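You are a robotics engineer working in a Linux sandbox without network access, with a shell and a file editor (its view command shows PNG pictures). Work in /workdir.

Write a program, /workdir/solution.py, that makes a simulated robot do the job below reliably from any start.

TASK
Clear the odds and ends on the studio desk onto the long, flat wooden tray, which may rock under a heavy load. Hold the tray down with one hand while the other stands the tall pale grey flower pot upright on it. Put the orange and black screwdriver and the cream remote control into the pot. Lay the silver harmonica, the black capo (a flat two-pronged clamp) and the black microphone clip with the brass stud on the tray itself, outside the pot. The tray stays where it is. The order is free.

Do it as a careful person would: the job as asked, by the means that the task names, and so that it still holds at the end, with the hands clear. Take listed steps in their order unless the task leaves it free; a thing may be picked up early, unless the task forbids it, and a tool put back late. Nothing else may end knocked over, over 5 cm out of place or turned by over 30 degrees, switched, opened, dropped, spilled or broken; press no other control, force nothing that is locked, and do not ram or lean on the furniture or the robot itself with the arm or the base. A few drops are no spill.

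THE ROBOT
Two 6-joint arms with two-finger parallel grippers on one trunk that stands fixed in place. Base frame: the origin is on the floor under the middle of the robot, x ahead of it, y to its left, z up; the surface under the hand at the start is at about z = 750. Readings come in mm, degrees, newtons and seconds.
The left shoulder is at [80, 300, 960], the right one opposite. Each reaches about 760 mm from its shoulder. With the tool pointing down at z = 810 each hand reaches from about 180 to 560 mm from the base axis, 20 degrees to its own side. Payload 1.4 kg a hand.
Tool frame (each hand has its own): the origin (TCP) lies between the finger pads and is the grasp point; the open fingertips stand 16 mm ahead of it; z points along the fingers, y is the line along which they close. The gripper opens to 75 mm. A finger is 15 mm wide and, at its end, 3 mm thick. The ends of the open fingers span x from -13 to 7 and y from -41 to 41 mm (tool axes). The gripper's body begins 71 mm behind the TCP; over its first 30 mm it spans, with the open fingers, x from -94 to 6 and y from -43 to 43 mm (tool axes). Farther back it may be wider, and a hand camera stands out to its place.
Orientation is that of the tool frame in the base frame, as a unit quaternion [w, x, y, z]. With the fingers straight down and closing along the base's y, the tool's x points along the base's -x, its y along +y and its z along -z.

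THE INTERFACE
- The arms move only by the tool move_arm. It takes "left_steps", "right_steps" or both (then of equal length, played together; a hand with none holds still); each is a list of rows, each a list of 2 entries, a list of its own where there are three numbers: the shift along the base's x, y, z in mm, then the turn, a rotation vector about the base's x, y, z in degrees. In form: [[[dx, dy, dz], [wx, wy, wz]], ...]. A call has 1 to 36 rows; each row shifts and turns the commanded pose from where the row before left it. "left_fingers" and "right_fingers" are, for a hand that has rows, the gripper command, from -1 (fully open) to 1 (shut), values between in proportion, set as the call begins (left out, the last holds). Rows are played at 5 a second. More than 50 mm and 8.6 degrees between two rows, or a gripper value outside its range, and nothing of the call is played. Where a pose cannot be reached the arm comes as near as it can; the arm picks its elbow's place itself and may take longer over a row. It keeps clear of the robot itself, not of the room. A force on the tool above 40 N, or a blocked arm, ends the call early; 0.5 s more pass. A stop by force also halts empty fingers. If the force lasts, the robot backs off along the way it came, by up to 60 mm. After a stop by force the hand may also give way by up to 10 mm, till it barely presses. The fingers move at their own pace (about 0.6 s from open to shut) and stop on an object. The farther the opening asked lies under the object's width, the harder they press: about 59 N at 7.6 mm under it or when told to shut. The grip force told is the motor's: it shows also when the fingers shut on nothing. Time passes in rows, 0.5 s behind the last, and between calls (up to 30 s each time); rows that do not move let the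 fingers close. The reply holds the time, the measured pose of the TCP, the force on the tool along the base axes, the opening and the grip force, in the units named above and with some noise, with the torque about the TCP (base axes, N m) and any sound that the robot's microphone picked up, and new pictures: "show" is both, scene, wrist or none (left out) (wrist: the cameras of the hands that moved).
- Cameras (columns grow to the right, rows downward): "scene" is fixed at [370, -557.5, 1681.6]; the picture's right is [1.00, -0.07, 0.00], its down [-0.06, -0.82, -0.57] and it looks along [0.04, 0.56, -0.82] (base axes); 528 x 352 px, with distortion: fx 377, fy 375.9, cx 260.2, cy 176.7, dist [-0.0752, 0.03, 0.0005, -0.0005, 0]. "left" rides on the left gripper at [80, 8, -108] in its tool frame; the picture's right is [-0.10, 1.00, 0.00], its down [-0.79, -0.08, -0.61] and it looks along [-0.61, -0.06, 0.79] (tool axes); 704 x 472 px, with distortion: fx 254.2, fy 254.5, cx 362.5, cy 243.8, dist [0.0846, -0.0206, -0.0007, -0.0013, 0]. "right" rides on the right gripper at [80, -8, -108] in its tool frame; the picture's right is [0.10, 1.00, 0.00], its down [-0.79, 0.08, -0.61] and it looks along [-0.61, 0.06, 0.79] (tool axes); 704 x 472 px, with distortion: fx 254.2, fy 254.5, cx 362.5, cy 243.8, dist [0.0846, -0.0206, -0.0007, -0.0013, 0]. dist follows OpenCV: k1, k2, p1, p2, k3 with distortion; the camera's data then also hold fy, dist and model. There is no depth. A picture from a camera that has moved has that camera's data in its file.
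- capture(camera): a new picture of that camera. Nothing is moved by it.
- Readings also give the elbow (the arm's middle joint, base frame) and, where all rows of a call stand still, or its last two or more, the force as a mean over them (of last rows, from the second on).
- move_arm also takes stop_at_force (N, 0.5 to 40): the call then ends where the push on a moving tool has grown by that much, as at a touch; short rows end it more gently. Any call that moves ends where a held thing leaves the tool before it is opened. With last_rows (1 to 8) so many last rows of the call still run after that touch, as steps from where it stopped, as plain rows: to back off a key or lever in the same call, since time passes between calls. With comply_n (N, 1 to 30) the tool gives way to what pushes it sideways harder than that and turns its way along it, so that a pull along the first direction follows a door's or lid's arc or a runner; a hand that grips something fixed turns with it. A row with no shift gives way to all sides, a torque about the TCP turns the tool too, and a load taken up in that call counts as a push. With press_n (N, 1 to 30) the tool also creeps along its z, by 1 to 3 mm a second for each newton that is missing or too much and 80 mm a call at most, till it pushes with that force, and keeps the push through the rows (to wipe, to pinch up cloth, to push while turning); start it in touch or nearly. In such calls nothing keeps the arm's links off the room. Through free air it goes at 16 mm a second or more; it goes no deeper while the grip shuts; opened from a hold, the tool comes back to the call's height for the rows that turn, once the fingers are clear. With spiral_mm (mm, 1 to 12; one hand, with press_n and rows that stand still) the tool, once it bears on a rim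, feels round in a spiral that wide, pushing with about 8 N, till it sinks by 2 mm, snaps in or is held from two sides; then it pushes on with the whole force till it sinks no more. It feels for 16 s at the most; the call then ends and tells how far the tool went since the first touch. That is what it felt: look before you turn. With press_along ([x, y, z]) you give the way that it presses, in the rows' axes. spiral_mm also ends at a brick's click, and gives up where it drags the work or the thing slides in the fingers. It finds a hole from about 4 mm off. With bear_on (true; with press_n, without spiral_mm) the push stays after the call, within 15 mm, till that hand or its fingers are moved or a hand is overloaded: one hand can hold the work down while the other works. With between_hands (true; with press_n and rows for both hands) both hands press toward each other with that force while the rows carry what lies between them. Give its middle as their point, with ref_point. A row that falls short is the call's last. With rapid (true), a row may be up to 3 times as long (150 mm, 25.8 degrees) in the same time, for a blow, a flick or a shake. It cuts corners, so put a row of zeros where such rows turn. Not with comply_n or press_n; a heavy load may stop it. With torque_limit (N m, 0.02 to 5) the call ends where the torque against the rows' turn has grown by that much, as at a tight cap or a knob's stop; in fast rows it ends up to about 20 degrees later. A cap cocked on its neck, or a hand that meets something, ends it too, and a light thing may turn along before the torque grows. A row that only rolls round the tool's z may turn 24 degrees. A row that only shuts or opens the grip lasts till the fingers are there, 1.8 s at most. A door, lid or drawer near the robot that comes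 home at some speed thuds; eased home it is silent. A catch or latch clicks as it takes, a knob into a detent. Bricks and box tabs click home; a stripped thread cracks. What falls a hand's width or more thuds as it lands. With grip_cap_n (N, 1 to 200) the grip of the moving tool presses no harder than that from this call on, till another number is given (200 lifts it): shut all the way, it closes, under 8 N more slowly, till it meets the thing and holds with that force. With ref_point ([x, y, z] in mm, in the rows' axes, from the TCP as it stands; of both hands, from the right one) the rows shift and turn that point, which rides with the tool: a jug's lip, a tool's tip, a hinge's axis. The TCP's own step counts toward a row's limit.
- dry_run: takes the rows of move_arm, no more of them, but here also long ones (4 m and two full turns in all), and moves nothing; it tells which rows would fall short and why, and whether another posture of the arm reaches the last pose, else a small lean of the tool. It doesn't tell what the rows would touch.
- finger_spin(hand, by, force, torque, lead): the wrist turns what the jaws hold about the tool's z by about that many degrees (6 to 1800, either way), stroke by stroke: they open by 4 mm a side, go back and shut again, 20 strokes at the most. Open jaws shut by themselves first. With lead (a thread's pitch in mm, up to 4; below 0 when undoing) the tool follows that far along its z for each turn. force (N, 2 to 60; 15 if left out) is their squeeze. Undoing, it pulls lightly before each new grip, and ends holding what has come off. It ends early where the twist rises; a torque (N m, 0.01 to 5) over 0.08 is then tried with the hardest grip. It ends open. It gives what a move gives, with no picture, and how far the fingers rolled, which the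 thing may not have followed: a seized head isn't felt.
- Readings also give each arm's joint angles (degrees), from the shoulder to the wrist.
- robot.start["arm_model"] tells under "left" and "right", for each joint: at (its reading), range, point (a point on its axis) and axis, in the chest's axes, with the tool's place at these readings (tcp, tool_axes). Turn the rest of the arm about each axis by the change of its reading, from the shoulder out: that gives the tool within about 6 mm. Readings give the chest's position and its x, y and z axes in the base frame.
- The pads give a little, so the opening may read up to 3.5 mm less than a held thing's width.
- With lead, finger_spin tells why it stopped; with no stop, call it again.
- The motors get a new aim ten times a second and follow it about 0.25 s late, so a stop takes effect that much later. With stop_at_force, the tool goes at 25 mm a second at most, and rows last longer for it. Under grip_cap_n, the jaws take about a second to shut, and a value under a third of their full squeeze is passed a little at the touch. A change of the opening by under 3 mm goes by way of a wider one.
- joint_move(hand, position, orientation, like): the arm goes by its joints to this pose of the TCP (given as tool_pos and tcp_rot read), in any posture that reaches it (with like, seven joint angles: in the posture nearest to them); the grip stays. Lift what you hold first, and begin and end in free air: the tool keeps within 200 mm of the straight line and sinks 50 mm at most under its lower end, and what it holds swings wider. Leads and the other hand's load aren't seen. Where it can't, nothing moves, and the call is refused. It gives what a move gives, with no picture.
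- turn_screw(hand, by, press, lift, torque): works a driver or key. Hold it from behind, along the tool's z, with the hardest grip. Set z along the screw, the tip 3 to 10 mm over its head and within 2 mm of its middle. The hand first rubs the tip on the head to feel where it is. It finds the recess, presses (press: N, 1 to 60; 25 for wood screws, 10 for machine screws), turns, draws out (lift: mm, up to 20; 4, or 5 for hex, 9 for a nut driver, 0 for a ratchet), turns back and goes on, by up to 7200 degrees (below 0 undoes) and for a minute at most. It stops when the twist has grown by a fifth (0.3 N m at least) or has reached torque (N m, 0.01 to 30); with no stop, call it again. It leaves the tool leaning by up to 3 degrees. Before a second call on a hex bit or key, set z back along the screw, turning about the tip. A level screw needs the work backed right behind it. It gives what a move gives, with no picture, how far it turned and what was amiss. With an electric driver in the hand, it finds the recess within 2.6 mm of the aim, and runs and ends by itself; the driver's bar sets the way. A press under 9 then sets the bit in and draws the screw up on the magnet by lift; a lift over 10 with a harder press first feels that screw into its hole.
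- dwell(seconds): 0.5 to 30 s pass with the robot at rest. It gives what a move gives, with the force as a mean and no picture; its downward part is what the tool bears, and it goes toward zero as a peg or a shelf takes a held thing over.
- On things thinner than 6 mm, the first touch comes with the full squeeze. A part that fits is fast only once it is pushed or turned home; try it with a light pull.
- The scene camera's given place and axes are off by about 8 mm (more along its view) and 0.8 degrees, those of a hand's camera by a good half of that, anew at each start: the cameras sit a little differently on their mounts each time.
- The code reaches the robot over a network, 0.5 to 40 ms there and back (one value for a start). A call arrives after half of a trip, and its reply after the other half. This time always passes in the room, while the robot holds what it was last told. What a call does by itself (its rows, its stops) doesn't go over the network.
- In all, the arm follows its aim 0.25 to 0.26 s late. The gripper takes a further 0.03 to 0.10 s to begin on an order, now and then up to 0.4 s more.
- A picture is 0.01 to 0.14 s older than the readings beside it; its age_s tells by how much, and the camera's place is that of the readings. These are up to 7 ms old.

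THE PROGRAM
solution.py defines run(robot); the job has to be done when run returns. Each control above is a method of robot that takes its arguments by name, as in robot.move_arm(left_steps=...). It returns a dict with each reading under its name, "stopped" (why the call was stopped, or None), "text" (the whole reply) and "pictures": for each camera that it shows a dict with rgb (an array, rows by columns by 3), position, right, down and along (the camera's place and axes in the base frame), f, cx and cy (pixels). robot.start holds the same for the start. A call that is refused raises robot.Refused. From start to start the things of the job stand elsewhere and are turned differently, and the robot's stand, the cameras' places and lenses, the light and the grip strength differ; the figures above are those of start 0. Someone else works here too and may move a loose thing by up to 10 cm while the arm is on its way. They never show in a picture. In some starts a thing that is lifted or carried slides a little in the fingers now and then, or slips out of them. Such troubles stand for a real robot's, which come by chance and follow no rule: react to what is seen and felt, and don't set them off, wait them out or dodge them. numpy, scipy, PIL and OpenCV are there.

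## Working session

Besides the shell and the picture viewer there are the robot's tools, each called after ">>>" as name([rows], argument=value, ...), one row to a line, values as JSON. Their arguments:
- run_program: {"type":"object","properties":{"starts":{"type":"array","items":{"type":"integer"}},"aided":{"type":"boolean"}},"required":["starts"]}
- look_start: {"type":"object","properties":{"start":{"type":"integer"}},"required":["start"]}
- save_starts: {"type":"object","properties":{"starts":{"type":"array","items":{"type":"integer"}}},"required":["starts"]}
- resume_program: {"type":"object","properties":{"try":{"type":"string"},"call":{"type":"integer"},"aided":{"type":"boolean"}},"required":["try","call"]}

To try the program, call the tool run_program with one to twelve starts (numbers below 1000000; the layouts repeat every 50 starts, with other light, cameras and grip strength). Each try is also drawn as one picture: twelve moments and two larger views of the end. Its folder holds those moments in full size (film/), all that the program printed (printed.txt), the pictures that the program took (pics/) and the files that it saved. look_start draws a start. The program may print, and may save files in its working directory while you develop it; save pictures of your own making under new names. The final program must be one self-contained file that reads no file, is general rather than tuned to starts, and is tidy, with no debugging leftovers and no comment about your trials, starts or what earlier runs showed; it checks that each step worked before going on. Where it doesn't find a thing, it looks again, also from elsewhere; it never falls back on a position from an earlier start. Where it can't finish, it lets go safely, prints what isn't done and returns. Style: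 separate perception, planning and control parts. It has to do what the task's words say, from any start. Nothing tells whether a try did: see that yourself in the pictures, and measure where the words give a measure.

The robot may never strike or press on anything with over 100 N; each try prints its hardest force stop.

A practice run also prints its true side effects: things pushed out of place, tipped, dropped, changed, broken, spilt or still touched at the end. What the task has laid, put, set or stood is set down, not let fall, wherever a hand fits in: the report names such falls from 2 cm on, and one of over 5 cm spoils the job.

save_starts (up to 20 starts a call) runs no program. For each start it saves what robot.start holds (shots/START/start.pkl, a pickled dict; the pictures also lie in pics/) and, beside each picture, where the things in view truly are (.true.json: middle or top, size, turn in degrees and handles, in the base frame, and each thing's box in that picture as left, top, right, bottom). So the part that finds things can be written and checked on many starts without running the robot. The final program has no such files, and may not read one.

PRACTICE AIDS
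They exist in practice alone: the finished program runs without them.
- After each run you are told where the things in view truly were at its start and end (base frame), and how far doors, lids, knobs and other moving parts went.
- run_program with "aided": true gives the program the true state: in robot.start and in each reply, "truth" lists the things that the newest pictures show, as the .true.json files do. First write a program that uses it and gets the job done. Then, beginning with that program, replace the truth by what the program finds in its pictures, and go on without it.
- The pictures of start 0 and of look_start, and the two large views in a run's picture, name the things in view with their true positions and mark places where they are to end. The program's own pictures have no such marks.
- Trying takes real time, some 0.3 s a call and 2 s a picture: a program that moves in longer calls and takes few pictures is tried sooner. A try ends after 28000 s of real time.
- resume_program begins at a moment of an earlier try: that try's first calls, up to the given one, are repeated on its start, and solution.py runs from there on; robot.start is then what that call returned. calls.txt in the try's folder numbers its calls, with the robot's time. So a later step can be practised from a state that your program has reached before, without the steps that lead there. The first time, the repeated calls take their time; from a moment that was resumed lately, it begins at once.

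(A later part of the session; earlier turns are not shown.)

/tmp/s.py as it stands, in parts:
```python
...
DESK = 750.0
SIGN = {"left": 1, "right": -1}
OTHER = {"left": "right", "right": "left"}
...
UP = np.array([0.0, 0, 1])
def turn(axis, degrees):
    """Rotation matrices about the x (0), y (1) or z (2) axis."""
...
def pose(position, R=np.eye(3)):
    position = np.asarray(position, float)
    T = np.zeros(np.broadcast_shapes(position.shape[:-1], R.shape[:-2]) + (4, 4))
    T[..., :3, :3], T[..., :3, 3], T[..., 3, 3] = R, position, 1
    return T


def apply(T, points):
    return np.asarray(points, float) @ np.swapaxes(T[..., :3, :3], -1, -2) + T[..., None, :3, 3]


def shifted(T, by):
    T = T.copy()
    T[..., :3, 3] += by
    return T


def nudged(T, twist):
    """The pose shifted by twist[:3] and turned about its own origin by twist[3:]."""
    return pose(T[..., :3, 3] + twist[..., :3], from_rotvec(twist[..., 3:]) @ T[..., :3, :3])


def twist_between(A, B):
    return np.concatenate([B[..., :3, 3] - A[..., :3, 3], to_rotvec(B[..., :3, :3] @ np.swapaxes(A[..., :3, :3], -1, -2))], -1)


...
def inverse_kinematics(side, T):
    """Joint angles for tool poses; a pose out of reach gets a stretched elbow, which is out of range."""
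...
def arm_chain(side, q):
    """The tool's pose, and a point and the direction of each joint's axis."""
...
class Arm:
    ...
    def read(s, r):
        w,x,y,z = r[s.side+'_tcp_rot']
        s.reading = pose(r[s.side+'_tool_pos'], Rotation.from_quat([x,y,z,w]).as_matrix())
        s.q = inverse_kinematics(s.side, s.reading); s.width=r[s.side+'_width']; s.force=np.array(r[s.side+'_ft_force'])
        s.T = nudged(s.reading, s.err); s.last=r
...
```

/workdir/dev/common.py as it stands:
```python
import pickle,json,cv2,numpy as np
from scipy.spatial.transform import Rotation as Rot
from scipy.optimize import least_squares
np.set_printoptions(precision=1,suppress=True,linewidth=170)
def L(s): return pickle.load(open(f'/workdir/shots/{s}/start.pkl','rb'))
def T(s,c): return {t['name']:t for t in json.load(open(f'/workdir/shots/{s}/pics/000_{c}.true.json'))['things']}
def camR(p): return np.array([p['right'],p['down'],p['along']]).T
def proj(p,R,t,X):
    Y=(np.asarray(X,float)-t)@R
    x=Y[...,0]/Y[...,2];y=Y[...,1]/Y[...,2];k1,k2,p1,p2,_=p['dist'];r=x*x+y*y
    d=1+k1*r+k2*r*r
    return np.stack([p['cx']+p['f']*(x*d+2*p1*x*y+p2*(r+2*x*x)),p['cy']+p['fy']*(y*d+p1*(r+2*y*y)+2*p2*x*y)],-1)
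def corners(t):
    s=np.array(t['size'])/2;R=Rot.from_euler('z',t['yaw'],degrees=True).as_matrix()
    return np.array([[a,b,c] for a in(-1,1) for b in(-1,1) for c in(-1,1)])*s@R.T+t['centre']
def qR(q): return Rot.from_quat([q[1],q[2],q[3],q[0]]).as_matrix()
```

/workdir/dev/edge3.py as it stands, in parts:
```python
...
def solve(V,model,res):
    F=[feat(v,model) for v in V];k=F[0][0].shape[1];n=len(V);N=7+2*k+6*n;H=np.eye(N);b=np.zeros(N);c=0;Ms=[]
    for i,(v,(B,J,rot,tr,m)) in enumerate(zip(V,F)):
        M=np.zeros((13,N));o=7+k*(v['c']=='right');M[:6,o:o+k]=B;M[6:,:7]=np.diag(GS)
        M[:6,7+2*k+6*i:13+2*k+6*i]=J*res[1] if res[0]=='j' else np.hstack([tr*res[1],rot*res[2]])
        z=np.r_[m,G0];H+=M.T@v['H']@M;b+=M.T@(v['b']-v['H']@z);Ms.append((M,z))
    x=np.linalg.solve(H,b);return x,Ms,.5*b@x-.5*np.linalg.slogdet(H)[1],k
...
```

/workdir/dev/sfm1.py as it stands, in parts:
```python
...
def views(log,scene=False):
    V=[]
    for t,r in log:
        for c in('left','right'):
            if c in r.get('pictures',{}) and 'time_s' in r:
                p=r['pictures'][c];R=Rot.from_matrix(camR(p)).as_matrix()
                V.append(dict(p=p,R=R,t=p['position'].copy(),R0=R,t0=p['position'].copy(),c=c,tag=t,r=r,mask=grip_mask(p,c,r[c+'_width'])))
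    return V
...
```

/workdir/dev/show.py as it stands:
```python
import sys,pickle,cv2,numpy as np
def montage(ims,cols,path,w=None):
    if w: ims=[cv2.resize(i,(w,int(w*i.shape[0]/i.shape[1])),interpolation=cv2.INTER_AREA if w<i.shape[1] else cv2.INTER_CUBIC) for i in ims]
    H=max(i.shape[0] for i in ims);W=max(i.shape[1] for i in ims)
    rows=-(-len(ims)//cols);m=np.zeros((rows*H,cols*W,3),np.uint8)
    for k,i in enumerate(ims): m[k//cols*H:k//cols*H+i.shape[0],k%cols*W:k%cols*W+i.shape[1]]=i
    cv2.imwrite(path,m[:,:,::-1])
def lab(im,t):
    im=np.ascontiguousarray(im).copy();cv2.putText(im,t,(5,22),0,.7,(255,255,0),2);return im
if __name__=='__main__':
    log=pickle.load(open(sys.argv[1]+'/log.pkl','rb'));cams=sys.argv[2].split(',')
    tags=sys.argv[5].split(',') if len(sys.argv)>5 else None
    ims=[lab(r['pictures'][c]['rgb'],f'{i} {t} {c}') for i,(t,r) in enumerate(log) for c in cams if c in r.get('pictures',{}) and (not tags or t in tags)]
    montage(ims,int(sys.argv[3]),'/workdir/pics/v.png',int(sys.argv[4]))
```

View /workdir/pics/v.png

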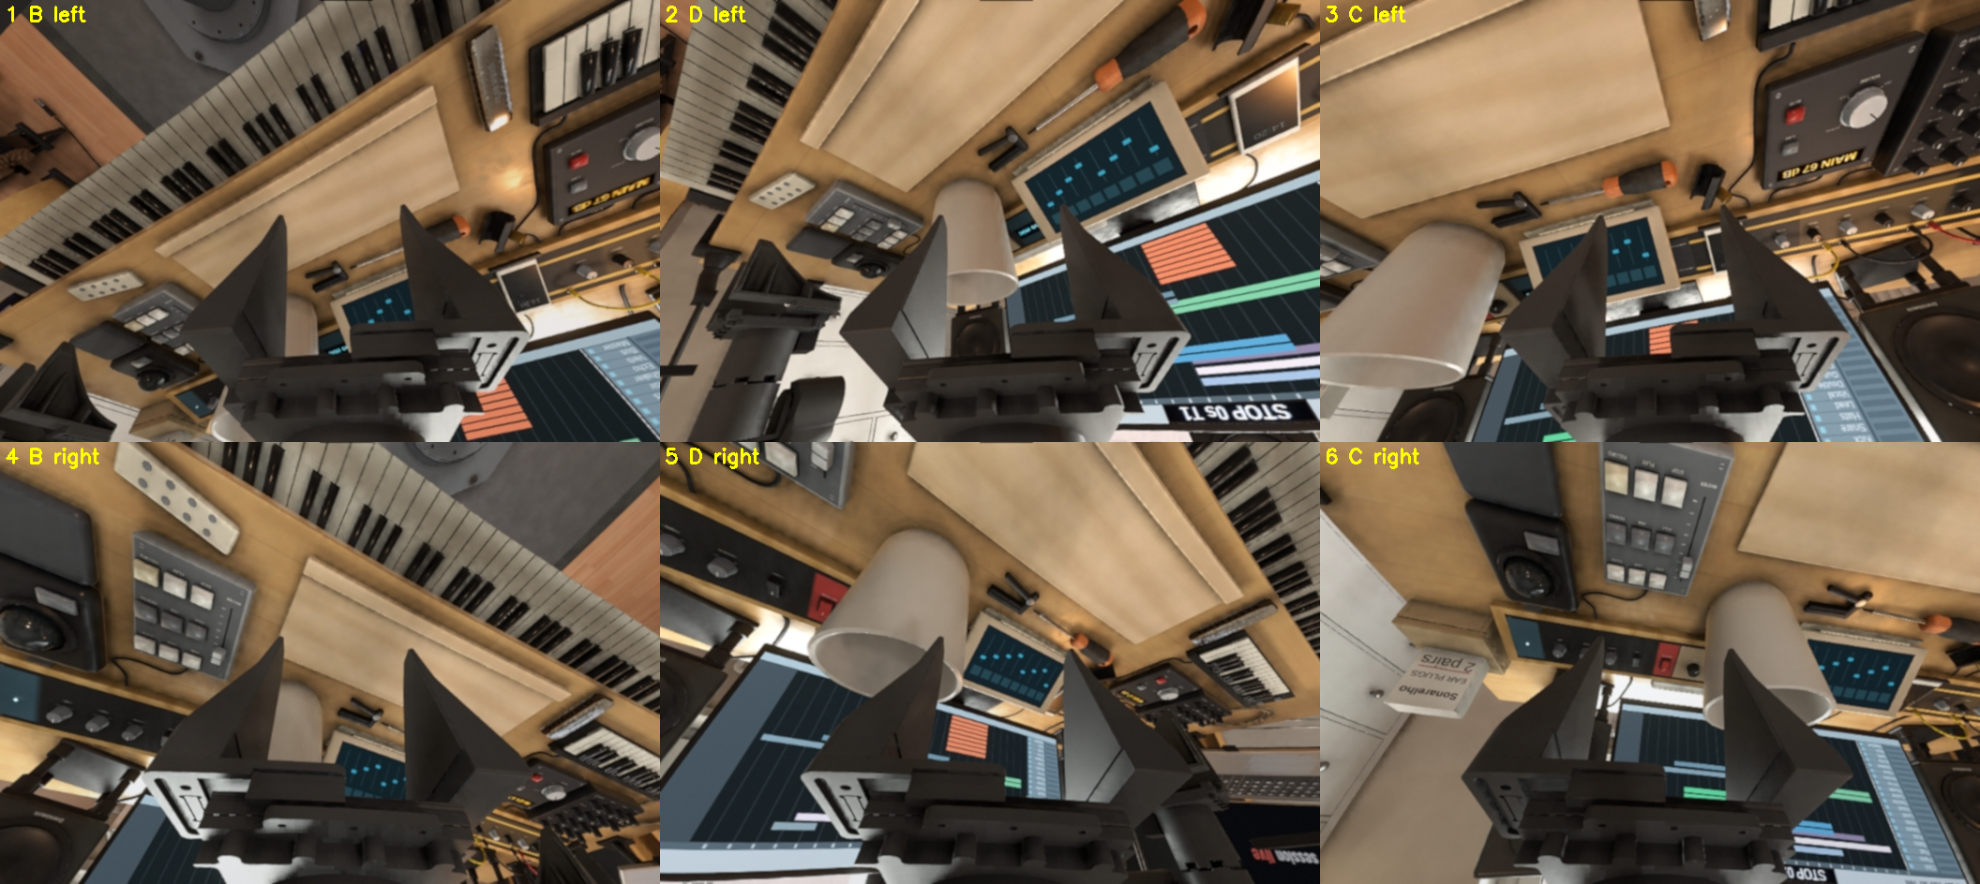

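```bash
cd /workdir/parts; cat > b_view.py <<'EOF'


def box_corners(x, y, z):
    return np.array([[a, b, c] for a in x for b in y for c in z], float)


def finger_corners(width, sign):
    """Corners of one finger, a wedge, in tool axes."""
    sections = [((-13, 7), 3, 16), ((-40, 7), 13, -20), ((-94, 7), 25, -58)]
    return np.vstack([box_corners(x, (sign * width / 2, sign * (width / 2 + thick)), [z]) for x, thick, z in sections])


def arm_spheres(side, q):
    """Centres and radii of spheres that cover the arm from the elbow to the gripper's body and camera."""
    T, points, axes = arm_chain(side, q)
    elbow, flex, wrist = points[..., 2, :], points[..., 3, :], points[..., 4, :]
    motor = SIGN[side] * axes[..., 4, :]
    links = [elbow + f * (flex - elbow) for f in (0, 0.3, 0.55, 0.8, 1)] + [wrist, wrist + 45 * motor, wrist + 80 * motor]
    links.append(flex + 0.45 * (wrist - flex) + 50 * motor)
    hand = apply(T, [[-44, 0, -115], [-44, 0, -145], [-44, 0, -180], [5, 0, -112], [30, 0, -114], [55, 0, -114], [82, 0, -113]])
    radii = np.array([55, 58, 52, 46, 46, 38, 44, 44, 40, 36, 36, 36, 12, 12, 13, 22], float)
    return np.concatenate([np.stack(links, -2), hand], -2), radii


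def read_pose(reply, side):
    w, x, y, z = reply[side + "_tcp_rot"]
    return pose(reply[side + "_tool_pos"], Rotation.from_quat([x, y, z, w]).as_matrix())


# =============================================================================
# Perception: pictures, and the calibration of the hands on the tray's edges
# =============================================================================

TRAY_HALF = np.array([75.0, 220.0])
BOARD, LIP, LIP_WIDTH = DESK + 8, DESK + 14, 22.0
DESK_THICKNESS = 25.0
TRAY_TINT = 0.3


def flat_pose(place, z=DESK):
    """The pose of (x, y, yaw) on a level surface."""
    place = np.asarray(place, float)
    return pose(np.concatenate([place[..., :2], np.full(place.shape[:-1] + (1,), z)], -1), turn(2, place[..., 2]))


def grid(xs, ys, z=0.0):
    x, y = np.meshgrid(xs, ys, indexing="ij")
    return np.stack([x, y, np.full(x.shape, z)], -1)


def bell(x, width):
    return np.exp(-0.5 * (x / width) ** 2)


class View:
    """One picture of a hand camera.

    tint is log(blue / red) above that of the desk's wood and light is log(brightness) above the
    wood's; shadows hardly change the tint. error is the twist from the hand's reading to its true pose.
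    """

    def __init__(self, reply, side):
        self.side, self.lens = side, reply["pictures"][side]
        self.reading, self.width = read_pose(reply, side), reply[side + "_width"]
        self.q = inverse_kinematics(side, self.reading)
        axes = np.array([self.lens["right"], self.lens["down"], self.lens["along"]]).T
        self.given_mount = np.linalg.inv(self.reading) @ pose(self.lens["position"], Rotation.from_matrix(axes).as_matrix())
        self.mount, self.error, self.own_error = self.given_mount, np.zeros(6), np.zeros(6)
        colour = np.log(cv2.GaussianBlur(self.lens["rgb"].astype(np.float32), (0, 0), 0.8) + 6)
        self.tint, self.light = colour[..., 2] - colour[..., 0], colour[..., 1].copy()
        self.other_arm = OTHER[side], read_pose(reply, OTHER[side])
        self.edges = None
        self.mask_robot()

    def camera(self, error=None):
        return nudged(self.reading, self.error if error is None else error) @ self.mount

    def project(self, points, camera=None):
        """Pixels of points; those behind or far beside the camera land outside the picture."""
        camera, lens = self.camera() if camera is None else camera, self.lens
        local = (points - camera[..., None, :3, 3]) @ camera[..., :3, :3]
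        depth = np.maximum(local[..., 2], np.hypot(local[..., 0], local[..., 1]) / 2.2 + 1e-6)
        x, y = local[..., 0] / depth, local[..., 1] / depth
        k1, k2, p1, p2 = lens["dist"][:4]
        r = x * x + y * y
        radial = 1 + k1 * r + k2 * r * r
        return np.stack([lens["cx"] + lens["f"] * (x * radial + 2 * p1 * x * y + p2 * (r + 2 * x * x)),
                         lens["cy"] + lens["fy"] * (y * radial + 2 * p2 * x * y + p1 * (r + 2 * y * y))], -1)

    @staticmethod
    def sample(image, pixels):
        pixels = np.atleast_2d(pixels).astype(np.float32)
        flat = pixels.reshape(-1, pixels.shape[-2], 2)
        return cv2.remap(image, flat, None, cv2.INTER_LINEAR).reshape(pixels.shape[:-1])

    def mask_robot(self):
        """usable is 0 where the hand's own gripper or the other arm is in the way."""
        self.usable = np.ones(self.tint.shape, np.float32)
        w = self.width / 2
        parts = [np.array([[9, s * (w - 2), 19], [9, s * (w + 5), 19], [-16, s * (w - 2), 16], [-60, s * (w - 3), -20], [10, s * (w + 18), -25],
                           [10, s * (w + 29), -60], [10, s * (w - 3), -60], [-94, s * (w - 3), -60], [10, s * (w + 25), -76]]) for s in (-1, 1)]
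        parts.append(box_corners((14, -90), (-52, 52), (-62, -130)))
        for part in parts:
            cv2.fillConvexPoly(self.usable, cv2.convexHull(self.project(part, self.mount).astype(np.int32)), 0)
        self.usable[:4] = 0
        side, T = self.other_arm
        centres, radii = arm_spheres(side, inverse_kinematics(side, T))
        centres = np.vstack([centres, apply(T, [[-5, 0, -10], [-40, 0, -65]])])
        camera = self.camera()
        for centre, radius in zip(centres, np.r_[radii, 45, 75] + 12):
            if (centre - camera[:3, 3]) @ camera[:3, 2] > 0.3 * np.linalg.norm(centre - camera[:3, 3]):
                cv2.fillConvexPoly(self.usable, cv2.convexHull(self.project(centre + radius * BALL).astype(np.int32)), 0)


BALL = box_corners((-1, 0, 1), (-1, 0, 1), (-1, 0, 1))
BALL = BALL / np.maximum(np.linalg.norm(BALL, axis=1, keepdims=True), 1)


def fingertip_apex(brightness, guess):
    """The pixel of a fingertip's point against a bright ground, or None."""
    x, y = np.round(guess).astype(int)
    patch = brightness[y - 22:y + 26, x - 30:x + 31]
    ground, finger = np.median(patch[:6]), np.percentile(patch, 5)
    if finger > 0.65 * ground:
        return None
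    cover = np.clip((0.75 * ground - patch) / (0.75 * ground - 1.1 * finger), 0, 1)
    _, labels, stats, _ = cv2.connectedComponentsWithStats((cover > 0.5).astype(np.uint8))
    cover = cover * cv2.dilate((labels == 1 + np.argmax(stats[1:, 4])).astype(np.uint8), np.ones((5, 5), np.uint8))
    widths = cover.sum(1)
    k = int(np.argmax(widths > 2.5))
    if not 2 <= k <= 42 or widths[k + 2] > 12:
        return None
    row = k - (widths[k] - 2.5) / (widths[k] - widths[k - 1])
    return np.array([x - 30 + (cover[k:k + 2] @ np.arange(61)).sum() / cover[k:k + 2].sum(), y - 22 + row])


def camera_mount(views):
    """Where the camera truly sits on the hand, from where its pictures show the open fingertips."""
    first = views[0]
    brightness = np.max([v.lens["rgb"][..., 0] for v in views if abs(v.width - first.width) < 1], 0).astype(float)
    tips = np.array([[5, s * (first.width / 2 + 1), 16] for s in (-1, 1)])
    seen = [fingertip_apex(brightness, pixel) for pixel in first.project(tips, first.given_mount)]
    found = [i for i in (0, 1) if seen[i] is not None]
    shift = np.zeros(3)
    for _ in range(3 if found else 0):
        trials = shifted(np.stack([first.given_mount] * 4), shift + np.vstack([np.zeros(3), np.eye(3)]))
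        misses = (first.project(tips[found], trials) - [seen[i] for i in found]).reshape(4, -1)
        J = (misses[1:] - misses[0]).T
        shift -= np.linalg.solve(J.T @ J + 0.05 * np.eye(3), J.T @ misses[0] + 0.05 * shift)
    return shifted(first.given_mount, shift)
EOF
cat > ../dev/load.py <<'EOF'
import sys,pickle,glob,time,os
sys.path[:0]=['/workdir/dev']
from show import montage,lab
def load(*parts):
    src=''.join(open(f'/workdir/parts/{p}').read() for p in parts);open('/tmp/cat.py','w').write(src)
    g={'__name__':'sol'};exec(compile(src,'/tmp/cat.py','exec'),g);return g
def allparts(): return sorted(p for p in os.listdir('/workdir/parts') if p[0]!='x' and p.endswith('.py'))
globals().update({k:v for k,v in load(*allparts()).items() if not k.startswith('__')})
from common import T as TRUTH
np.set_printoptions(precision=1,suppress=True,linewidth=170)
def getlog(path): return pickle.load(open(path+'/log.pkl','rb'))
def truth_of(path): return TRUTH(int(path.rstrip('/').split('start')[-1])%50,'scene')
def views_of(path): 
    o=[]
    for t,r in getlog(path):
        for s in SIGN:
            if s in r.get('pictures',{}) and 'time_s' in r: v=View(r,s);v.tag=t;o.append(v)
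    return o
SURVEYS=sorted(glob.glob('/workdir/runs/011_*'))
EOF
cd ../dev; cat > /tmp/t.py <<'EOF'
import sys;sys.path[:0]=['/workdir/dev']
from load import *
ims=[]
for p in SURVEYS:
    V=views_of(p);tr=truth_of(p)['keyboard tray']['centre']
    for s in SIGN:
        W=[v for v in V if v.side==s];m=camera_mount(W);o=[]
        for v in W:
            v.mount=m;v.mask_robot()
            px=v.project(grid(np.arange(-30,31,10)+tr[0],np.arange(-170,171,10)+tr[1],758));ok=v.sample(v.usable,px)>.9
            px2=v.project(grid(np.arange(-90,170,10)+tr[0],np.arange(-500,400,10)+tr[1],750));ok2=v.sample(v.usable,px2)>.9
            o.append('%.2f/%.2f/%.2f'%(np.median(v.sample(v.tint,px)[ok]),np.percentile(v.sample(v.tint,px2)[ok2],15),np.median(v.sample(v.light,px)[ok])))
        print(p[-7:],s,(m-W[0].given_mount)[:3,3],o)
        if p[-2:] in('44','36'):
            for v in W[1:3]:
                im=v.lens['rgb'].copy();c,_=cv2.findContours((v.usable<.5).astype(np.uint8),cv2.RETR_LIST,1);cv2.drawContours(im,c,-1,(0,255,0),1);ims.append(im)
montage(ims[:6],3,'/workdir/pics/v.png',660)
EOF
python /tmp/t.py
```

```text
start23 left [-4.2  4.  -1.1] ['-0.45/-0.72/5.33', '-0.41/-0.73/5.40', '-0.45/-0.74/5.30', '-0.44/-0.75/5.40']
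start23 right [-0.5  2.4  7.4] ['-0.36/-0.65/5.39', '-0.35/-0.65/5.39', '-0.35/-0.65/5.44', '-0.37/-0.63/5.35']
start36 left [-5.6  3.4  5.2] ['-0.39/-0.65/5.21', '-0.35/-0.68/5.18', '-0.40/-0.68/5.21', '-0.39/-0.68/5.20']
start36 right [-8.3 -3.   4.5] ['-0.35/-0.63/5.19', '-0.34/-0.61/5.25', '-0.34/-0.64/5.29', '-0.35/-0.62/5.32']
start39 left [ 2.9  3.4 -7.5] ['-0.22/-0.48/5.31', '-0.21/-0.49/5.31', '-0.22/-0.49/5.30', '-0.22/-0.50/5.45']
start39 right [-6.9  4.3 10.5] ['-0.41/-0.69/5.29', '-0.40/-0.66/5.29', '-0.41/-0.71/5.31', '-0.41/-0.71/5.24']
_start4 left [-5.  -1.7  9.3] ['-0.40/-0.67/5.20', '-0.38/-0.68/5.31', '-0.41/-0.69/5.16', '-0.40/-0.68/5.21']
_start4 right [-6.   1.1 10.4] ['-0.35/-0.64/5.17', '-0.35/-0.64/5.11', '-0.36/-0.64/5.25', '-0.36/-0.64/5.18']
start44 left [ 6.8 -0.4 -1.1] ['-0.46/-0.72/5.14', '-0.45/-0.73/5.07', '-0.46/-0.73/5.11', '-0.46/-0.74/5.13']
start44 right [-2.4 -3.1  3.5] ['-0.42/-0.70/5.03', '-0.42/-0.68/5.05', '-0.42/-0.70/5.15', '-0.42/-0.69/5.08']
_start9 left [-1.2 -1.8 -0.2] ['-0.51/-0.78/5.07', '-0.50/-0.77/5.05', '-0.51/-0.77/5.03', '-0.50/-0.79/5.04']
_start9 right [-4.3 -1.9  9.4] ['-0.46/-0.73/5.16', '-0.47/-0.72/5.11', '-0.47/-0.75/5.20', '-0.45/-0.75/5.14']
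```

View /workdir/pics/v.png

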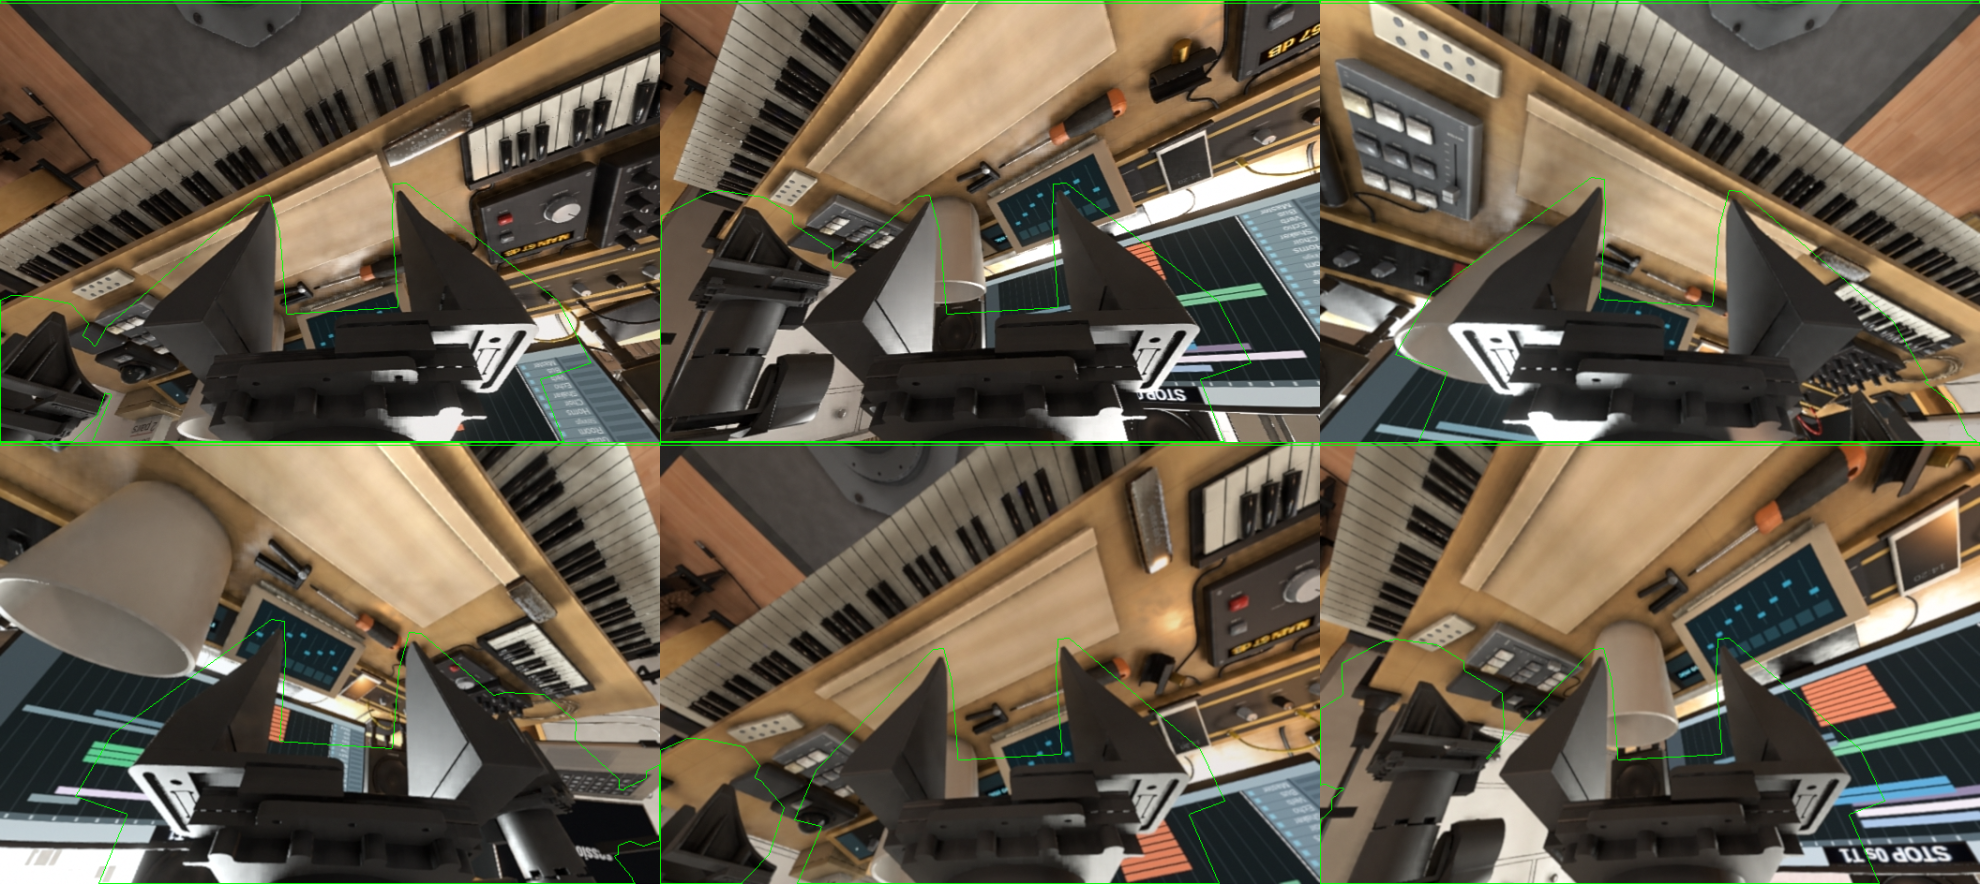

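```bash
cd /workdir/dev; cat > /tmp/t.py <<'EOF'
import sys;sys.path[:0]=['/workdir/dev']
from load import *
ims=[]
for p in SURVEYS:
    V=views_of(p)
    for s in SIGN:
        W=[v for v in V if v.side==s];first=W[0]
        b=np.max([v.lens["rgb"][..., 0] for v in W], 0).astype(float)
        tips = np.array([[5, g * (first.width / 2 + 1), 16] for g in (-1, 1)]);px=first.project(tips, first.given_mount)
        A=[fingertip_apex(b,x) for x in px];print(p[-7:],s,first.width,first.lens['f'],[None if a is None else a-x for a,x in zip(A,px)])
        for a,x in zip(A,px):
            x=np.round(x).astype(int);im=cv2.cvtColor(cv2.resize(b[x[1]-22:x[1]+26,x[0]-30:x[0]+31].astype(np.uint8),None,fx=4,fy=4,interpolation=0),8)
            if a is not None: cv2.circle(im,tuple(((a-x+[30.5,22.5])*4).astype(int)),2,(255,0,0),-1)
            cv2.circle(im,(122,90),2,(0,255,0),-1);ims.append(im)
montage(ims,8,'/workdir/pics/v.png')
EOF
python /tmp/t.py; python tips.py | head -4
```

```text
start23 left 75.0 254.2 [array([-8.7, -6.8]), array([-7.3, -7.1])]
start23 right 74.9 254.2 [array([-8. ,  6.2]), array([-0.8,  6. ])]
start36 left 74.9 254.2 [array([-11.2,  -1. ]), array([-3.6, -5.9])]
start36 right 74.6 254.2 [array([ 2.7, -9. ]), array([11.8, -8.2])]
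start39 left 75.2 254.2 [array([-1.3, -3. ]), array([-9.6, -0.9])]
start39 right 74.9 254.2 [array([-14.7,  -2.4]), array([ 0.1, -1. ])]
_start4 left 74.9 254.2 [array([-3.6,  1.2]), array([8.3, 0.6])]
_start4 right 74.9 254.2 [array([-8.1,  0.6]), array([5.6, 0.1])]
start44 left 75.1 254.2 [array([4.4, 8.8]), array([-0.8,  9.3])]
start44 right 75.0 254.2 [array([ 4.2, -0.6]), array([8.2, 0.9])]
_start9 left 75.0 254.2 [array([ 2.7, -2.2]), array([ 3.5, -2.5])]
_start9 right 74.7 254.2 [array([-1.1,  2.5]), array([9.9, 2.9])]
left -1 10 [-1.1 -1.4] [3.9 5.3]
left 1 0  
right -1 0  
right 1 12 [ 2.4 -1.2] [4.9 5.1]
```

View /workdir/pics/v.png

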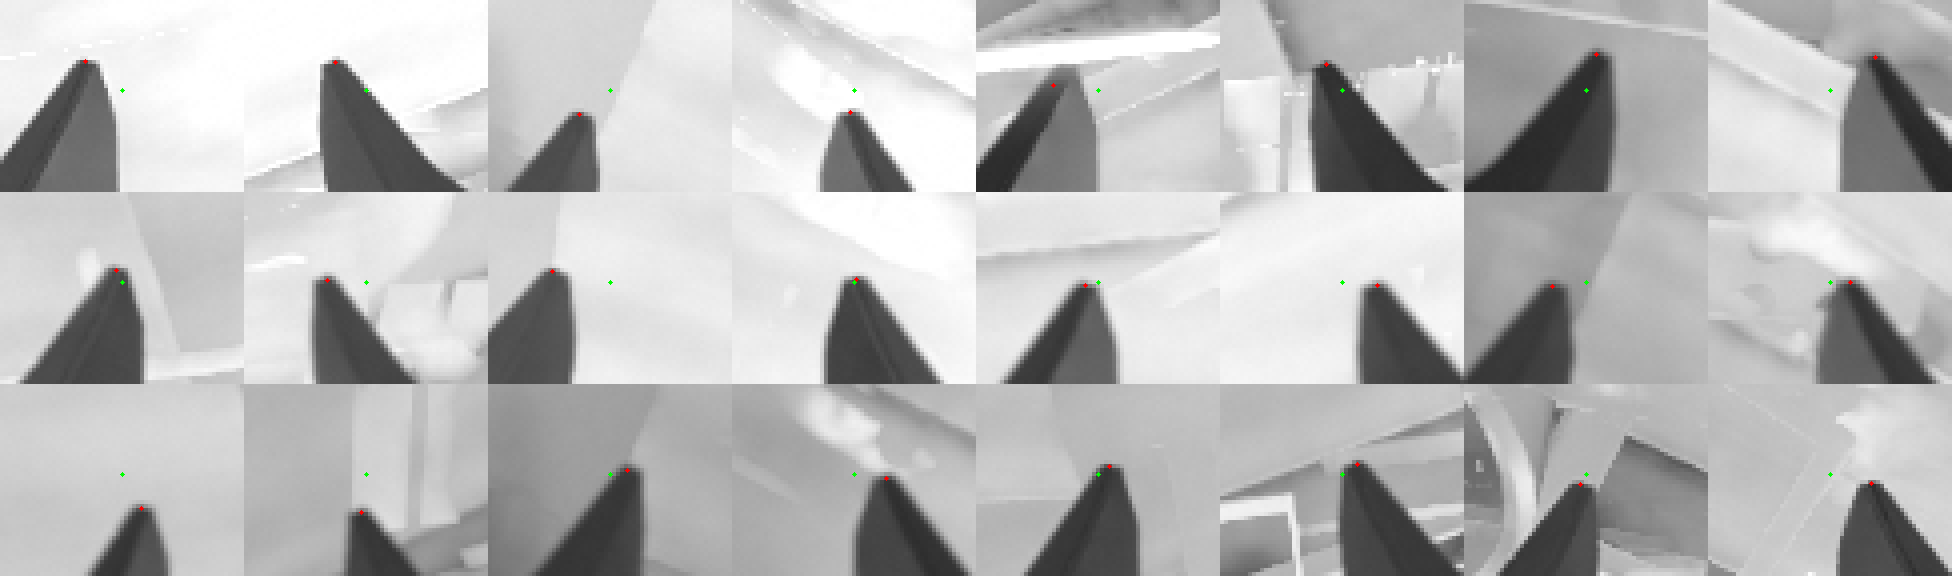

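```bash
cd /workdir/parts; python - <<'EOF'
s=open('b_view.py').read()
a=s.index('def fingertip_apex');s=s[:a]+'''def fingertip_apex(brightness, guess):
    """The pixel of a fingertip's point against a bright ground, or None."""
    x, y = np.round(guess).astype(int)
    patch = brightness[y - 22:y + 26, x - 30:x + 31].astype(float)
    ground, finger = np.median(patch[:6]), np.percentile(patch, 5)
    if finger > 0.65 * ground:
        return None
    cover = np.clip((0.8 * ground - patch) / (0.8 * ground - 1.1 * finger), 0, 1)
    _, labels, stats, _ = cv2.connectedComponentsWithStats((cover > 0.5).astype(np.uint8))
    cover = cover * cv2.dilate((labels == 1 + np.argmax(stats[1:, 4])).astype(np.uint8), np.ones((5, 5), np.uint8))
    widths = cover.sum(1)
    k = int(np.argmax(widths > 2.5))
    if not 2 <= k <= 38 or widths[k + 2] > 10 or not 8 < widths[k + 8] < 17:
        return None
    row = k - (widths[k] - 2.5) / (widths[k] - widths[k - 1])
    return np.array([x - 30 + (cover[k:k + 2] @ np.arange(61)).sum() / cover[k:k + 2].sum(), y - 22 + row])


def camera_mount(views):
    """Where the camera truly sits on the hand, from where its pictures show the open fingertips."""
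    first = views[0]
    images = [v.lens["rgb"][..., 0] for v in views if abs(v.width - first.width) < 1]
    images += [np.maximum(a, b) for i, a in enumerate(images) for b in images[:i]]
    tips, seen = [], []
    for sign in (-1, 1):
        tip = np.array([[5, sign * (first.width / 2 + 1.75), 16]])
        found = [fingertip_apex(image, first.project(tip, first.given_mount)[0]) for image in images]
        found = [pixel for pixel in found if pixel is not None]
        if found:
            tips.append(tip[0])
            seen.append(np.median(found, 0))
    shift = np.zeros(3)
    for _ in range(3 if tips else 0):
        trials = shifted(np.stack([first.given_mount] * 4), shift + np.vstack([np.zeros(3), np.eye(3)]))
        misses = (first.project(np.array(tips), trials) - seen).reshape(4, -1)
        J = (misses[1:] - misses[0]).T
        shift -= np.linalg.solve(J.T @ J + 0.03 * np.eye(3), J.T @ misses[0] + 0.03 * shift)
    return shifted(first.given_mount, shift)


def error_basis(side, q):
    """How the arm's unknown offsets (of joints, stand and tool, and its flexing) move the tool: 6 x 20."""
    T, points, axes = arm_chain(side, q)
    tcp, R = T[:3, 3], T[:3, :3]
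    joints = np.vstack([np.radians(np.cross(axes, tcp - points)).T, axes.T])
    stand = np.vstack([np.radians(np.cross(np.eye(3), tcp - points[0])).T, np.eye(3)])
    shift = np.eye(6)[:, :3]
    centres = np.vstack([(points[1:3] + points[2:4]) / 2, points[3:5], apply(T, [[-40, 0, -90]])])
    weights = np.array([12, 9, 4, 4, 7]) / 1000
    torques = np.array([np.cross(centres[max(j - 1, 0):] - points[j], -UP) @ axes[j] @ weights[max(j - 1, 0):] for j in range(6)])
    flex = joints * torques * [0, 0.15, 0.2, 1, 1, 1]
    return np.hstack([joints * [1.2, 1.2, 1.5, 2.5, 2.5, 2.5], 0.7 * stand, 2 * shift, np.vstack([0 * R, R]), flex[:, 1:]])


class Calibration:
    """Estimates the tray's place, the desk's front edge and both arms' errors from all pictures so far."""

    OFFSETS = 20
    SCENE_SPREAD = np.array([100.0, 100, 20, 100])
    VIEW_SPREAD = np.array([1.0, 1, 1, 0.3, 0.3, 0.3])

    def __init__(self, views):
        self.views, self.lip_side = list(views), -1
        self.offsets = {side: np.zeros(self.OFFSETS) for side in SIGN}
        self.mounts, self.wood_tint, places = {}, {}, []
        for side in SIGN:
            own = [v for v in views if v.side == side]
            self.mounts[side] = camera_mount(own)
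            self.wood_tint[side] = np.median([np.percentile(self.desk_samples(v, v.tint), 15) for v in own])
            for view in own:
                self.prepare(view)
            places.append(self.first_fix(own))
        self.scene = np.append(np.mean(places, 0), 0.0)
        self.scene[3] = self.scene[0] - TRAY_HALF[0] - 27
        for side, place in zip(SIGN, places):
            for view in views:
                if view.side == side:
                    true_pose = flat_pose(self.tray) @ np.linalg.inv(flat_pose(place)) @ nudged(view.reading, view.error)
                    view.error = twist_between(view.reading, true_pose)
        self.refine(self.views, (16, 12, 8), with_desk=False)
        self.find_lip_and_desk_edge()
        self.refine(self.views, (8, 5, 3, 3))

    @property
    def tray(self):
        return self.scene[:3]

    @staticmethod
    def desk_samples(view, image):
        pixels = view.project(grid(np.arange(350, 640, 8.0), np.arange(-500, 400, 8.0), DESK))
        return view.sample(image, pixels)[view.sample(view.usable, pixels) > 0.9]

    def prepare(self, view):
        view.mount, view.error = self.mounts[view.side], self.error(view.side, view.q)
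        view.mask_robot()
        view.tint -= self.wood_tint[view.side]
        tint, light = self.desk_samples(view, view.tint), self.desk_samples(view, view.light)
        wood = (tint > -0.1) & (tint < TRAY_TINT + 0.05)
        view.light -= np.median((light - tint)[wood]) if wood.sum() > 30 else np.percentile(view.light, 75)

    def first_fix(self, views):
        """Fits the tray's patch in one arm's pictures with a common error, from no knowledge of its place."""
        inside = grid(np.array([-65, -35, 0, 35, 65]), np.linspace(-210, 210, 15), BOARD - DESK).reshape(-1, 3)
        around = np.vstack([grid([-87, 87], np.linspace(-220, 220, 22)).reshape(-1, 3), grid(np.linspace(-70, 70, 8), [-232, 232]).reshape(-1, 3)])
        maps = []
        for view in views:
            lit = (view.light > -0.7) * view.usable
            tray, desk = bell(view.tint - TRAY_TINT, 0.08) * lit, bell(view.tint, 0.1) * lit
            maps.append([cv2.GaussianBlur(m.astype(np.float32), (0, 0), 2.5) for m in (tray - 0.4 * view.usable, desk - tray)])
        random, scale = np.random.default_rng(0), np.array([50, 50, 5, 5, 2.5, 2.5])
        mean, cov = np.array([450.0, -10, 0, 0, 0, 0]), np.diag(scale ** 2)
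        for _ in range(22):
            trials = random.multivariate_normal(mean, cov, 400)
            errors, T = np.c_[np.zeros((400, 2)), trials[:, 3:], np.zeros(400)], flat_pose(trials[:, :3])
            score = -0.3 * ((trials[:, 3:] / scale[3:]) ** 2).sum(1)
            for view, (tray, edge) in zip(views, maps):
                camera = view.camera(errors)
                score += view.sample(tray, view.project(apply(T, inside), camera)).sum(1)
                score += view.sample(edge, view.project(apply(T, around), camera)).sum(1)
            best = trials[np.argsort(-score)[:40]]
            mean, cov = best.mean(0), 0.35 * cov + 0.8 * np.cov(best.T)
        for view in views:
            view.error = np.r_[0, 0, mean[3:], 0]
        return mean[:3]

    def outline(self, scene, eye):
        """Points on the tray's and the desk's edges as seen from eye, and the direction across each edge."""
        T = flat_pose(scene[:3], 0.0)
        local_eye = (eye - T[:3, 3]) @ T[:3, :3]
        long, short = np.arange(-210, 211, 7.0), np.arange(-45, 71, 5.0) * -self.lip_side
        points, inward = [], []
        for sign in (-1, 1):
            top = LIP if sign == self.lip_side else BOARD
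            height = top if sign * local_eye[0] < TRAY_HALF[0] else EDGE[0]
            points += [grid([sign * TRAY_HALF[0]], long, height)[0], grid(short, [sign * TRAY_HALF[1]], BOARD)[:, 0]]
            inward += [np.tile([-sign, 0, 0], (len(long), 1)), np.tile([0, -sign, 0], (len(short), 1))]
        points, inward = apply(T, np.vstack(points)), np.vstack(inward) @ T[:3, :3].T
        front = grid([scene[3]], np.arange(-500, 501, 10.0), DESK if eye[0] > scene[3] else DESK - DESK_THICKNESS)[0]
        is_desk = np.r_[np.zeros(len(points), bool), np.ones(len(front), bool)]
        return np.vstack([points, front]), np.vstack([inward, np.tile([-1, 0, 0], (len(front), 1))]), is_desk

    def measure(self, view, reach, with_desk):
        """Looks for the edges within reach pixels; keeps what they tell as normal equations."""
        eye = view.camera()[:3, 3]
        points, across, is_desk = self.outline(self.scene, eye)
        pixels = view.project(points)
        along = view.project(points + np.cross(across, UP)) - pixels
        along /= np.linalg.norm(along, axis=1, keepdims=True) + 1e-9
        normal = along[:, ::-1] * [-1, 1]
        normal *= np.sign(((view.project(points + across) - pixels) * normal).sum(1))[:, None]
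        steps = np.arange(-reach - 4, reach + 4.1, 0.5)
        line = pixels[:, None] + steps[:, None] * normal[:, None]
        profile = np.mean([view.sample(view.tint, line + k * along[:, None]) for k in (-2, 0, 2)], 0)
        before, after = np.roll(profile, 7, 1), np.roll(profile, -7, 1)
        plausible = (before < 0.2) & (after > 0.17) & ((after < 0.42) | is_desk[:, None]) & (abs(steps) <= reach)
        slope = gaussian_filter1d(profile, 2.0, axis=1, order=1) * 2
        rows = np.arange(len(points))
        k = np.clip(np.argmax(slope * plausible, 1), 1, len(steps) - 2)
        a, b, c = slope[rows, k - 1], slope[rows, k], slope[rows, k + 1]
        found = pixels + normal * (steps[k] + 0.25 * np.clip((a - c) / np.minimum(a - 2 * b + c, -1e-9), -2, 2))[:, None]
        good = plausible[rows, k] & (b > 0.025) & (b >= np.maximum(a, c)) & (view.sample(view.usable, found) > 0.9)
        good &= ~is_desk | (with_desk and abs(eye[0] - self.scene[3]) > 8)
        state = np.r_[view.error, self.scene]

        def misses(x):
            return ((view.project(self.outline(x[6:], eye)[0][good], view.camera(x[:6])) - found[good]) * normal[good]).sum(1)

        miss = misses(state)
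        J = np.array([misses(state + 0.01 * d) - miss for d in np.eye(10)]).T * 100
        weight = 1 / (1 + (5 * miss / reach) ** 2) / (4 * max(0.4, reach / 8) ** 2)
        view.edges = J.T @ (weight[:, None] * J), J.T @ (weight * (J @ state - miss))
        view.edge_points = found[good][abs(miss) < 1.5]

    def solve(self):
        k, n = self.OFFSETS, len(self.views)
        size = 4 + 2 * k + 6 * n
        A, b, maps = np.eye(size), np.zeros(size), []
        known = np.r_[np.zeros(6), self.scene]
        for i, view in enumerate(self.views):
            M, first = np.zeros((10, size)), 4 + k * (view.side == "right")
            M[6:, :4] = np.diag(self.SCENE_SPREAD)
            M[:6, first:first + k] = error_basis(view.side, view.q)
            M[:6, 4 + 2 * k + 6 * i:][:, :6] = np.diag(self.VIEW_SPREAD)
            H, g = view.edges
            A += M.T @ H @ M
            b += M.T @ (g - H @ known)
            maps.append(M)
        x = np.linalg.solve(A, b)
        self.scene = self.scene + self.SCENE_SPREAD * x[:4]
        self.offsets = {"left": x[4:4 + k], "right": x[4 + k:4 + 2 * k]}
        for view, M, own in zip(self.views, maps, x[4 + 2 * k:].reshape(n, 6)):
            view.error, view.own_error = M[:6] @ x, own * self.VIEW_SPREAD

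    def refine(self, views, reaches, with_desk=True):
        for reach in reaches:
            for view in views:
                self.measure(view, reach, with_desk)
            self.solve()

    def mean_over_views(self, points, image_of):
        total = count = 0
        for view in self.views:
            pixels = view.project(points)
            usable = view.sample(view.usable, pixels)
            total, count = total + usable * view.sample(image_of(view), pixels), count + usable
        return total.sum(1) / (count.sum(1) + 1e-6)

    def find_lip_and_desk_edge(self):
        """The tray's lip shows as a dark line; the desk's edge is where the wood ends."""
        darkness = []
        for sign in (-1, 1):
            band = grid(sign * (TRAY_HALF[0] - np.arange(10.0, 36)), np.arange(-190, 191, 5.0), LIP - DESK - 3)
            light = self.mean_over_views(apply(flat_pose(self.tray), band), lambda v: v.light)
            darkness.append(np.median(light) - light.min())
        self.lip_side = -1 if darkness[0] > darkness[1] else 1
        xs = self.tray[0] - TRAY_HALF[0] + np.arange(-130.0, 50)
        wood = self.mean_over_views(grid(xs, self.tray[1] + np.arange(-400, 401, 10.0), DESK - 5), lambda v: (v.tint < 0.4).astype(np.float32))
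        self.scene[3] = xs[np.argmin(np.cumsum(wood - 0.5))]
        self.darkness=darkness

    def add(self, view):
        self.prepare(view)
        self.views.append(view)
        self.refine([view], (14, 9, 5, 3))

    def error(self, side, q):
        """The twist from the reading to the true pose, with what pictures from near postures showed besides."""
        error = error_basis(side, q) @ self.offsets[side]
        near = [v for v in self.views if v.side == side]
        weights = np.array([bell(np.linalg.norm(v.q - q), 18) for v in near])
        return error + weights @ np.array([v.own_error for v in near]) / (weights.sum() + 0.2)
EDGE=[DESK+4]
'''
open('b_view.py','w').write(s)
EOF
cat > ../dev/tcal.py <<'EOF'
from load import *
ims=[]
for p in SURVEYS+['/workdir/runs/004_start5','/workdir/runs/005_start9']:
    V=views_of(p);tr=truth_of(p)['keyboard tray'];t0=time.time()
    C=Calibration(V[:8])
    print(p[-7:],'%.1fs'%(time.time()-t0),C.scene-np.r_[tr['centre'][:2],(tr['yaw']+180)%180-90,tr['centre'][0]-102],C.lip_side,np.round(np.array(C.darkness)*100),[len(v.edge_points) for v in V[:8]])
    for s in SIGN:
        W=[v for v in V[:8] if v.side==s];print('   ',s,(C.mounts[s]-W[0].given_mount)[:3,3],W[0].error,W[-1].error,np.abs([v.own_error for v in W]).max(0))
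    if p[-2:] in sys.argv[1:]:
        for v in V:
            im=v.lens['rgb'].copy()
            for a in v.edge_points: cv2.circle(im,tuple(np.round(a).astype(int)),1,(255,0,0),-1)
            ims.append(im)
if ims: montage(ims,4,'/workdir/pics/v.png',490)
EOF
cd ../dev; python tcal.py 39
```

```text
start23 2.4s [-13.4  -4.   -0.3  -7.6] -1 [28.  2.] [98, 95, 166, 122, 75, 169, 123, 75]
    left [-2.9  4.2 -3.4] [-13.   -3.2   3.3   0.    0.8   2.3] [-14.   -3.    2.4  -0.2   1.    2.1] [0.6 1.5 0.4 0.2 0.1 0.2]
    right [0.9 2.3 5.3] [-13.9  -4.4   4.2  -1.    4.8   3.7] [-15.2  -6.5  -3.1  -2.5   4.7   3.2] [0.5 1.2 0.6 0.1 0.3 0.2]
start36 2.3s [14.6 -5.3 -0.   0.3] -1 [15.  2.] [78, 85, 72, 107, 102, 72, 106, 98]
    left [-3.7  3.2  1.7] [ 3.4 -3.8  4.1  0.9 -3.  -0.8] [ 4.7 -6.   6.4  1.2 -2.8 -0.4] [1.  0.5 0.4 0.6 0.1 0.3]
    right [-7.1 -3.2  2.4] [ 1.7 -5.1  4.1 -3.3 -2.6  1.8] [-0.6 -3.1  5.9 -3.6 -2.4  0.6] [0.8 0.9 0.2 0.4 0.1 0.1]
start39 2.4s [-9.2  2.5 -0.4 16. ] 1 [ 2. 27.] [100, 95, 148, 136, 76, 138, 102, 73]
    left [  4.3   3.6 -10.1] [-9.5  3.2  3.8  1.   0.1  3. ] [-9.8  2.3  3.4  0.2  0.4  2.7] [0.5 1.3 0.1 0.2 0.1 0.2]
    right [-5.8  4.2  8.6] [-8.9  3.   4.6  1.3  4.1 -4.5] [-11.9   0.5  -1.1   2.5   4.6  -3.9] [0.6 0.9 0.4 0.2 0.  0.2]
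_start4 2.4s [ 5.3 -3.4 -0.3 -9.9] -1 [19.  3.] [117, 67, 95, 101, 134, 73, 129, 112]
    left [-3.9 -1.6  7.4] [-5.1 -2.3  1.4 -0.1 -2.5 -1.6] [-3.2 -3.   2.9  0.2 -2.1 -2. ] [0.9 0.7 0.2 0.6 0.3 0.2]
    right [-4.9  1.   8.5] [-7.4 -5.   4.7 -2.1  0.3  2.4] [-8.3 -3.2  2.2 -2.9  0.7  1.9] [0.7 0.7 0.3 0.5 0.3 0.3]
start44 2.5s [-12.7   1.4   0.  -13.4] -1 [29.  2.] [128, 92, 181, 126, 101, 167, 160, 67]
    left [ 8.3 -0.3 -3.4] [-12.2   2.    3.6   2.7   3.4  -3.8] [-13.8   3.    0.3   3.6   3.2  -3.1] [0.5 0.5 0.2 0.1 0.2 0.1]
    right [-1.2 -3.2  1.4] [-13.2   1.    3.5  -0.8   1.9   0.9] [-14.4   0.9  -1.   -1.2   2.    0.8] [0.6 0.6 0.5 0.2 0.3 0.1]
_start9 2.6s [-3.9 -1.9 -0.  -3. ] -1 [40.  2.] [112, 107, 139, 120, 63, 139, 105, 53]
    left [ 0.1 -1.7 -2.7] [-4.1 -1.6  3.  -2.9  0.6  1.1] [-5.2 -0.2  1.2 -2.7  1.3  0. ] [0.2 0.6 0.3 0.2 0.1 0.2]
    right [-3.1 -2.1  7.5] [-3.6 -2.5  3.6  0.5  0.6  3.1] [-5.4 -1.9  2.2 -0.9  0.8  3.2] [0.2 0.5 0.2 0.2 0.1 0.1]
_start5 2.8s [-10.6   2.3   0.2 -10.6] -1 [24.  2.] [90, 104, 124, 159, 178, 152, 98, 157]
    left [-4.1 -6.1  0.3] [-11.5   3.6   4.2   1.8   3.4   1.8] [-7.4 12.6  3.6  3.8  2.3  1.8] [0.6 0.9 0.2 0.1 0.2 0.3]
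    right [-3.2 -4.1  2.6] [-10.3   2.    2.8   1.8  -0.4   0.7] [-10.5   1.9   1.4   2.   -0.1   0.9] [0.4 1.1 0.7 0.1 0.1 0.1]
_start9 2.8s [-6.7 -2.2  0.  -5.8] -1 [41.  2.] [113, 108, 134, 133, 99, 51, 40, 72]
    left [-0.3 -2.1 -0.9] [-7.1 -1.4  4.3 -3.1  0.7  1.1] [-5.7  2.4  0.9 -2.1  2.5  0.9] [1.3 1.  1.  0.1 0.2 0.4]
    right [ 0.1 -4.4  2. ] [-2.6 -0.4 -1.6  0.6  0.9  3.1] [-2.8 -0.6 -1.2  0.7  1.   3.2] [0.2 0.  0.1 0.  0.  0.1]
```

```bash
cd /workdir/dev; python tcal.py 36 >/dev/null
```

```text
(no output)
```

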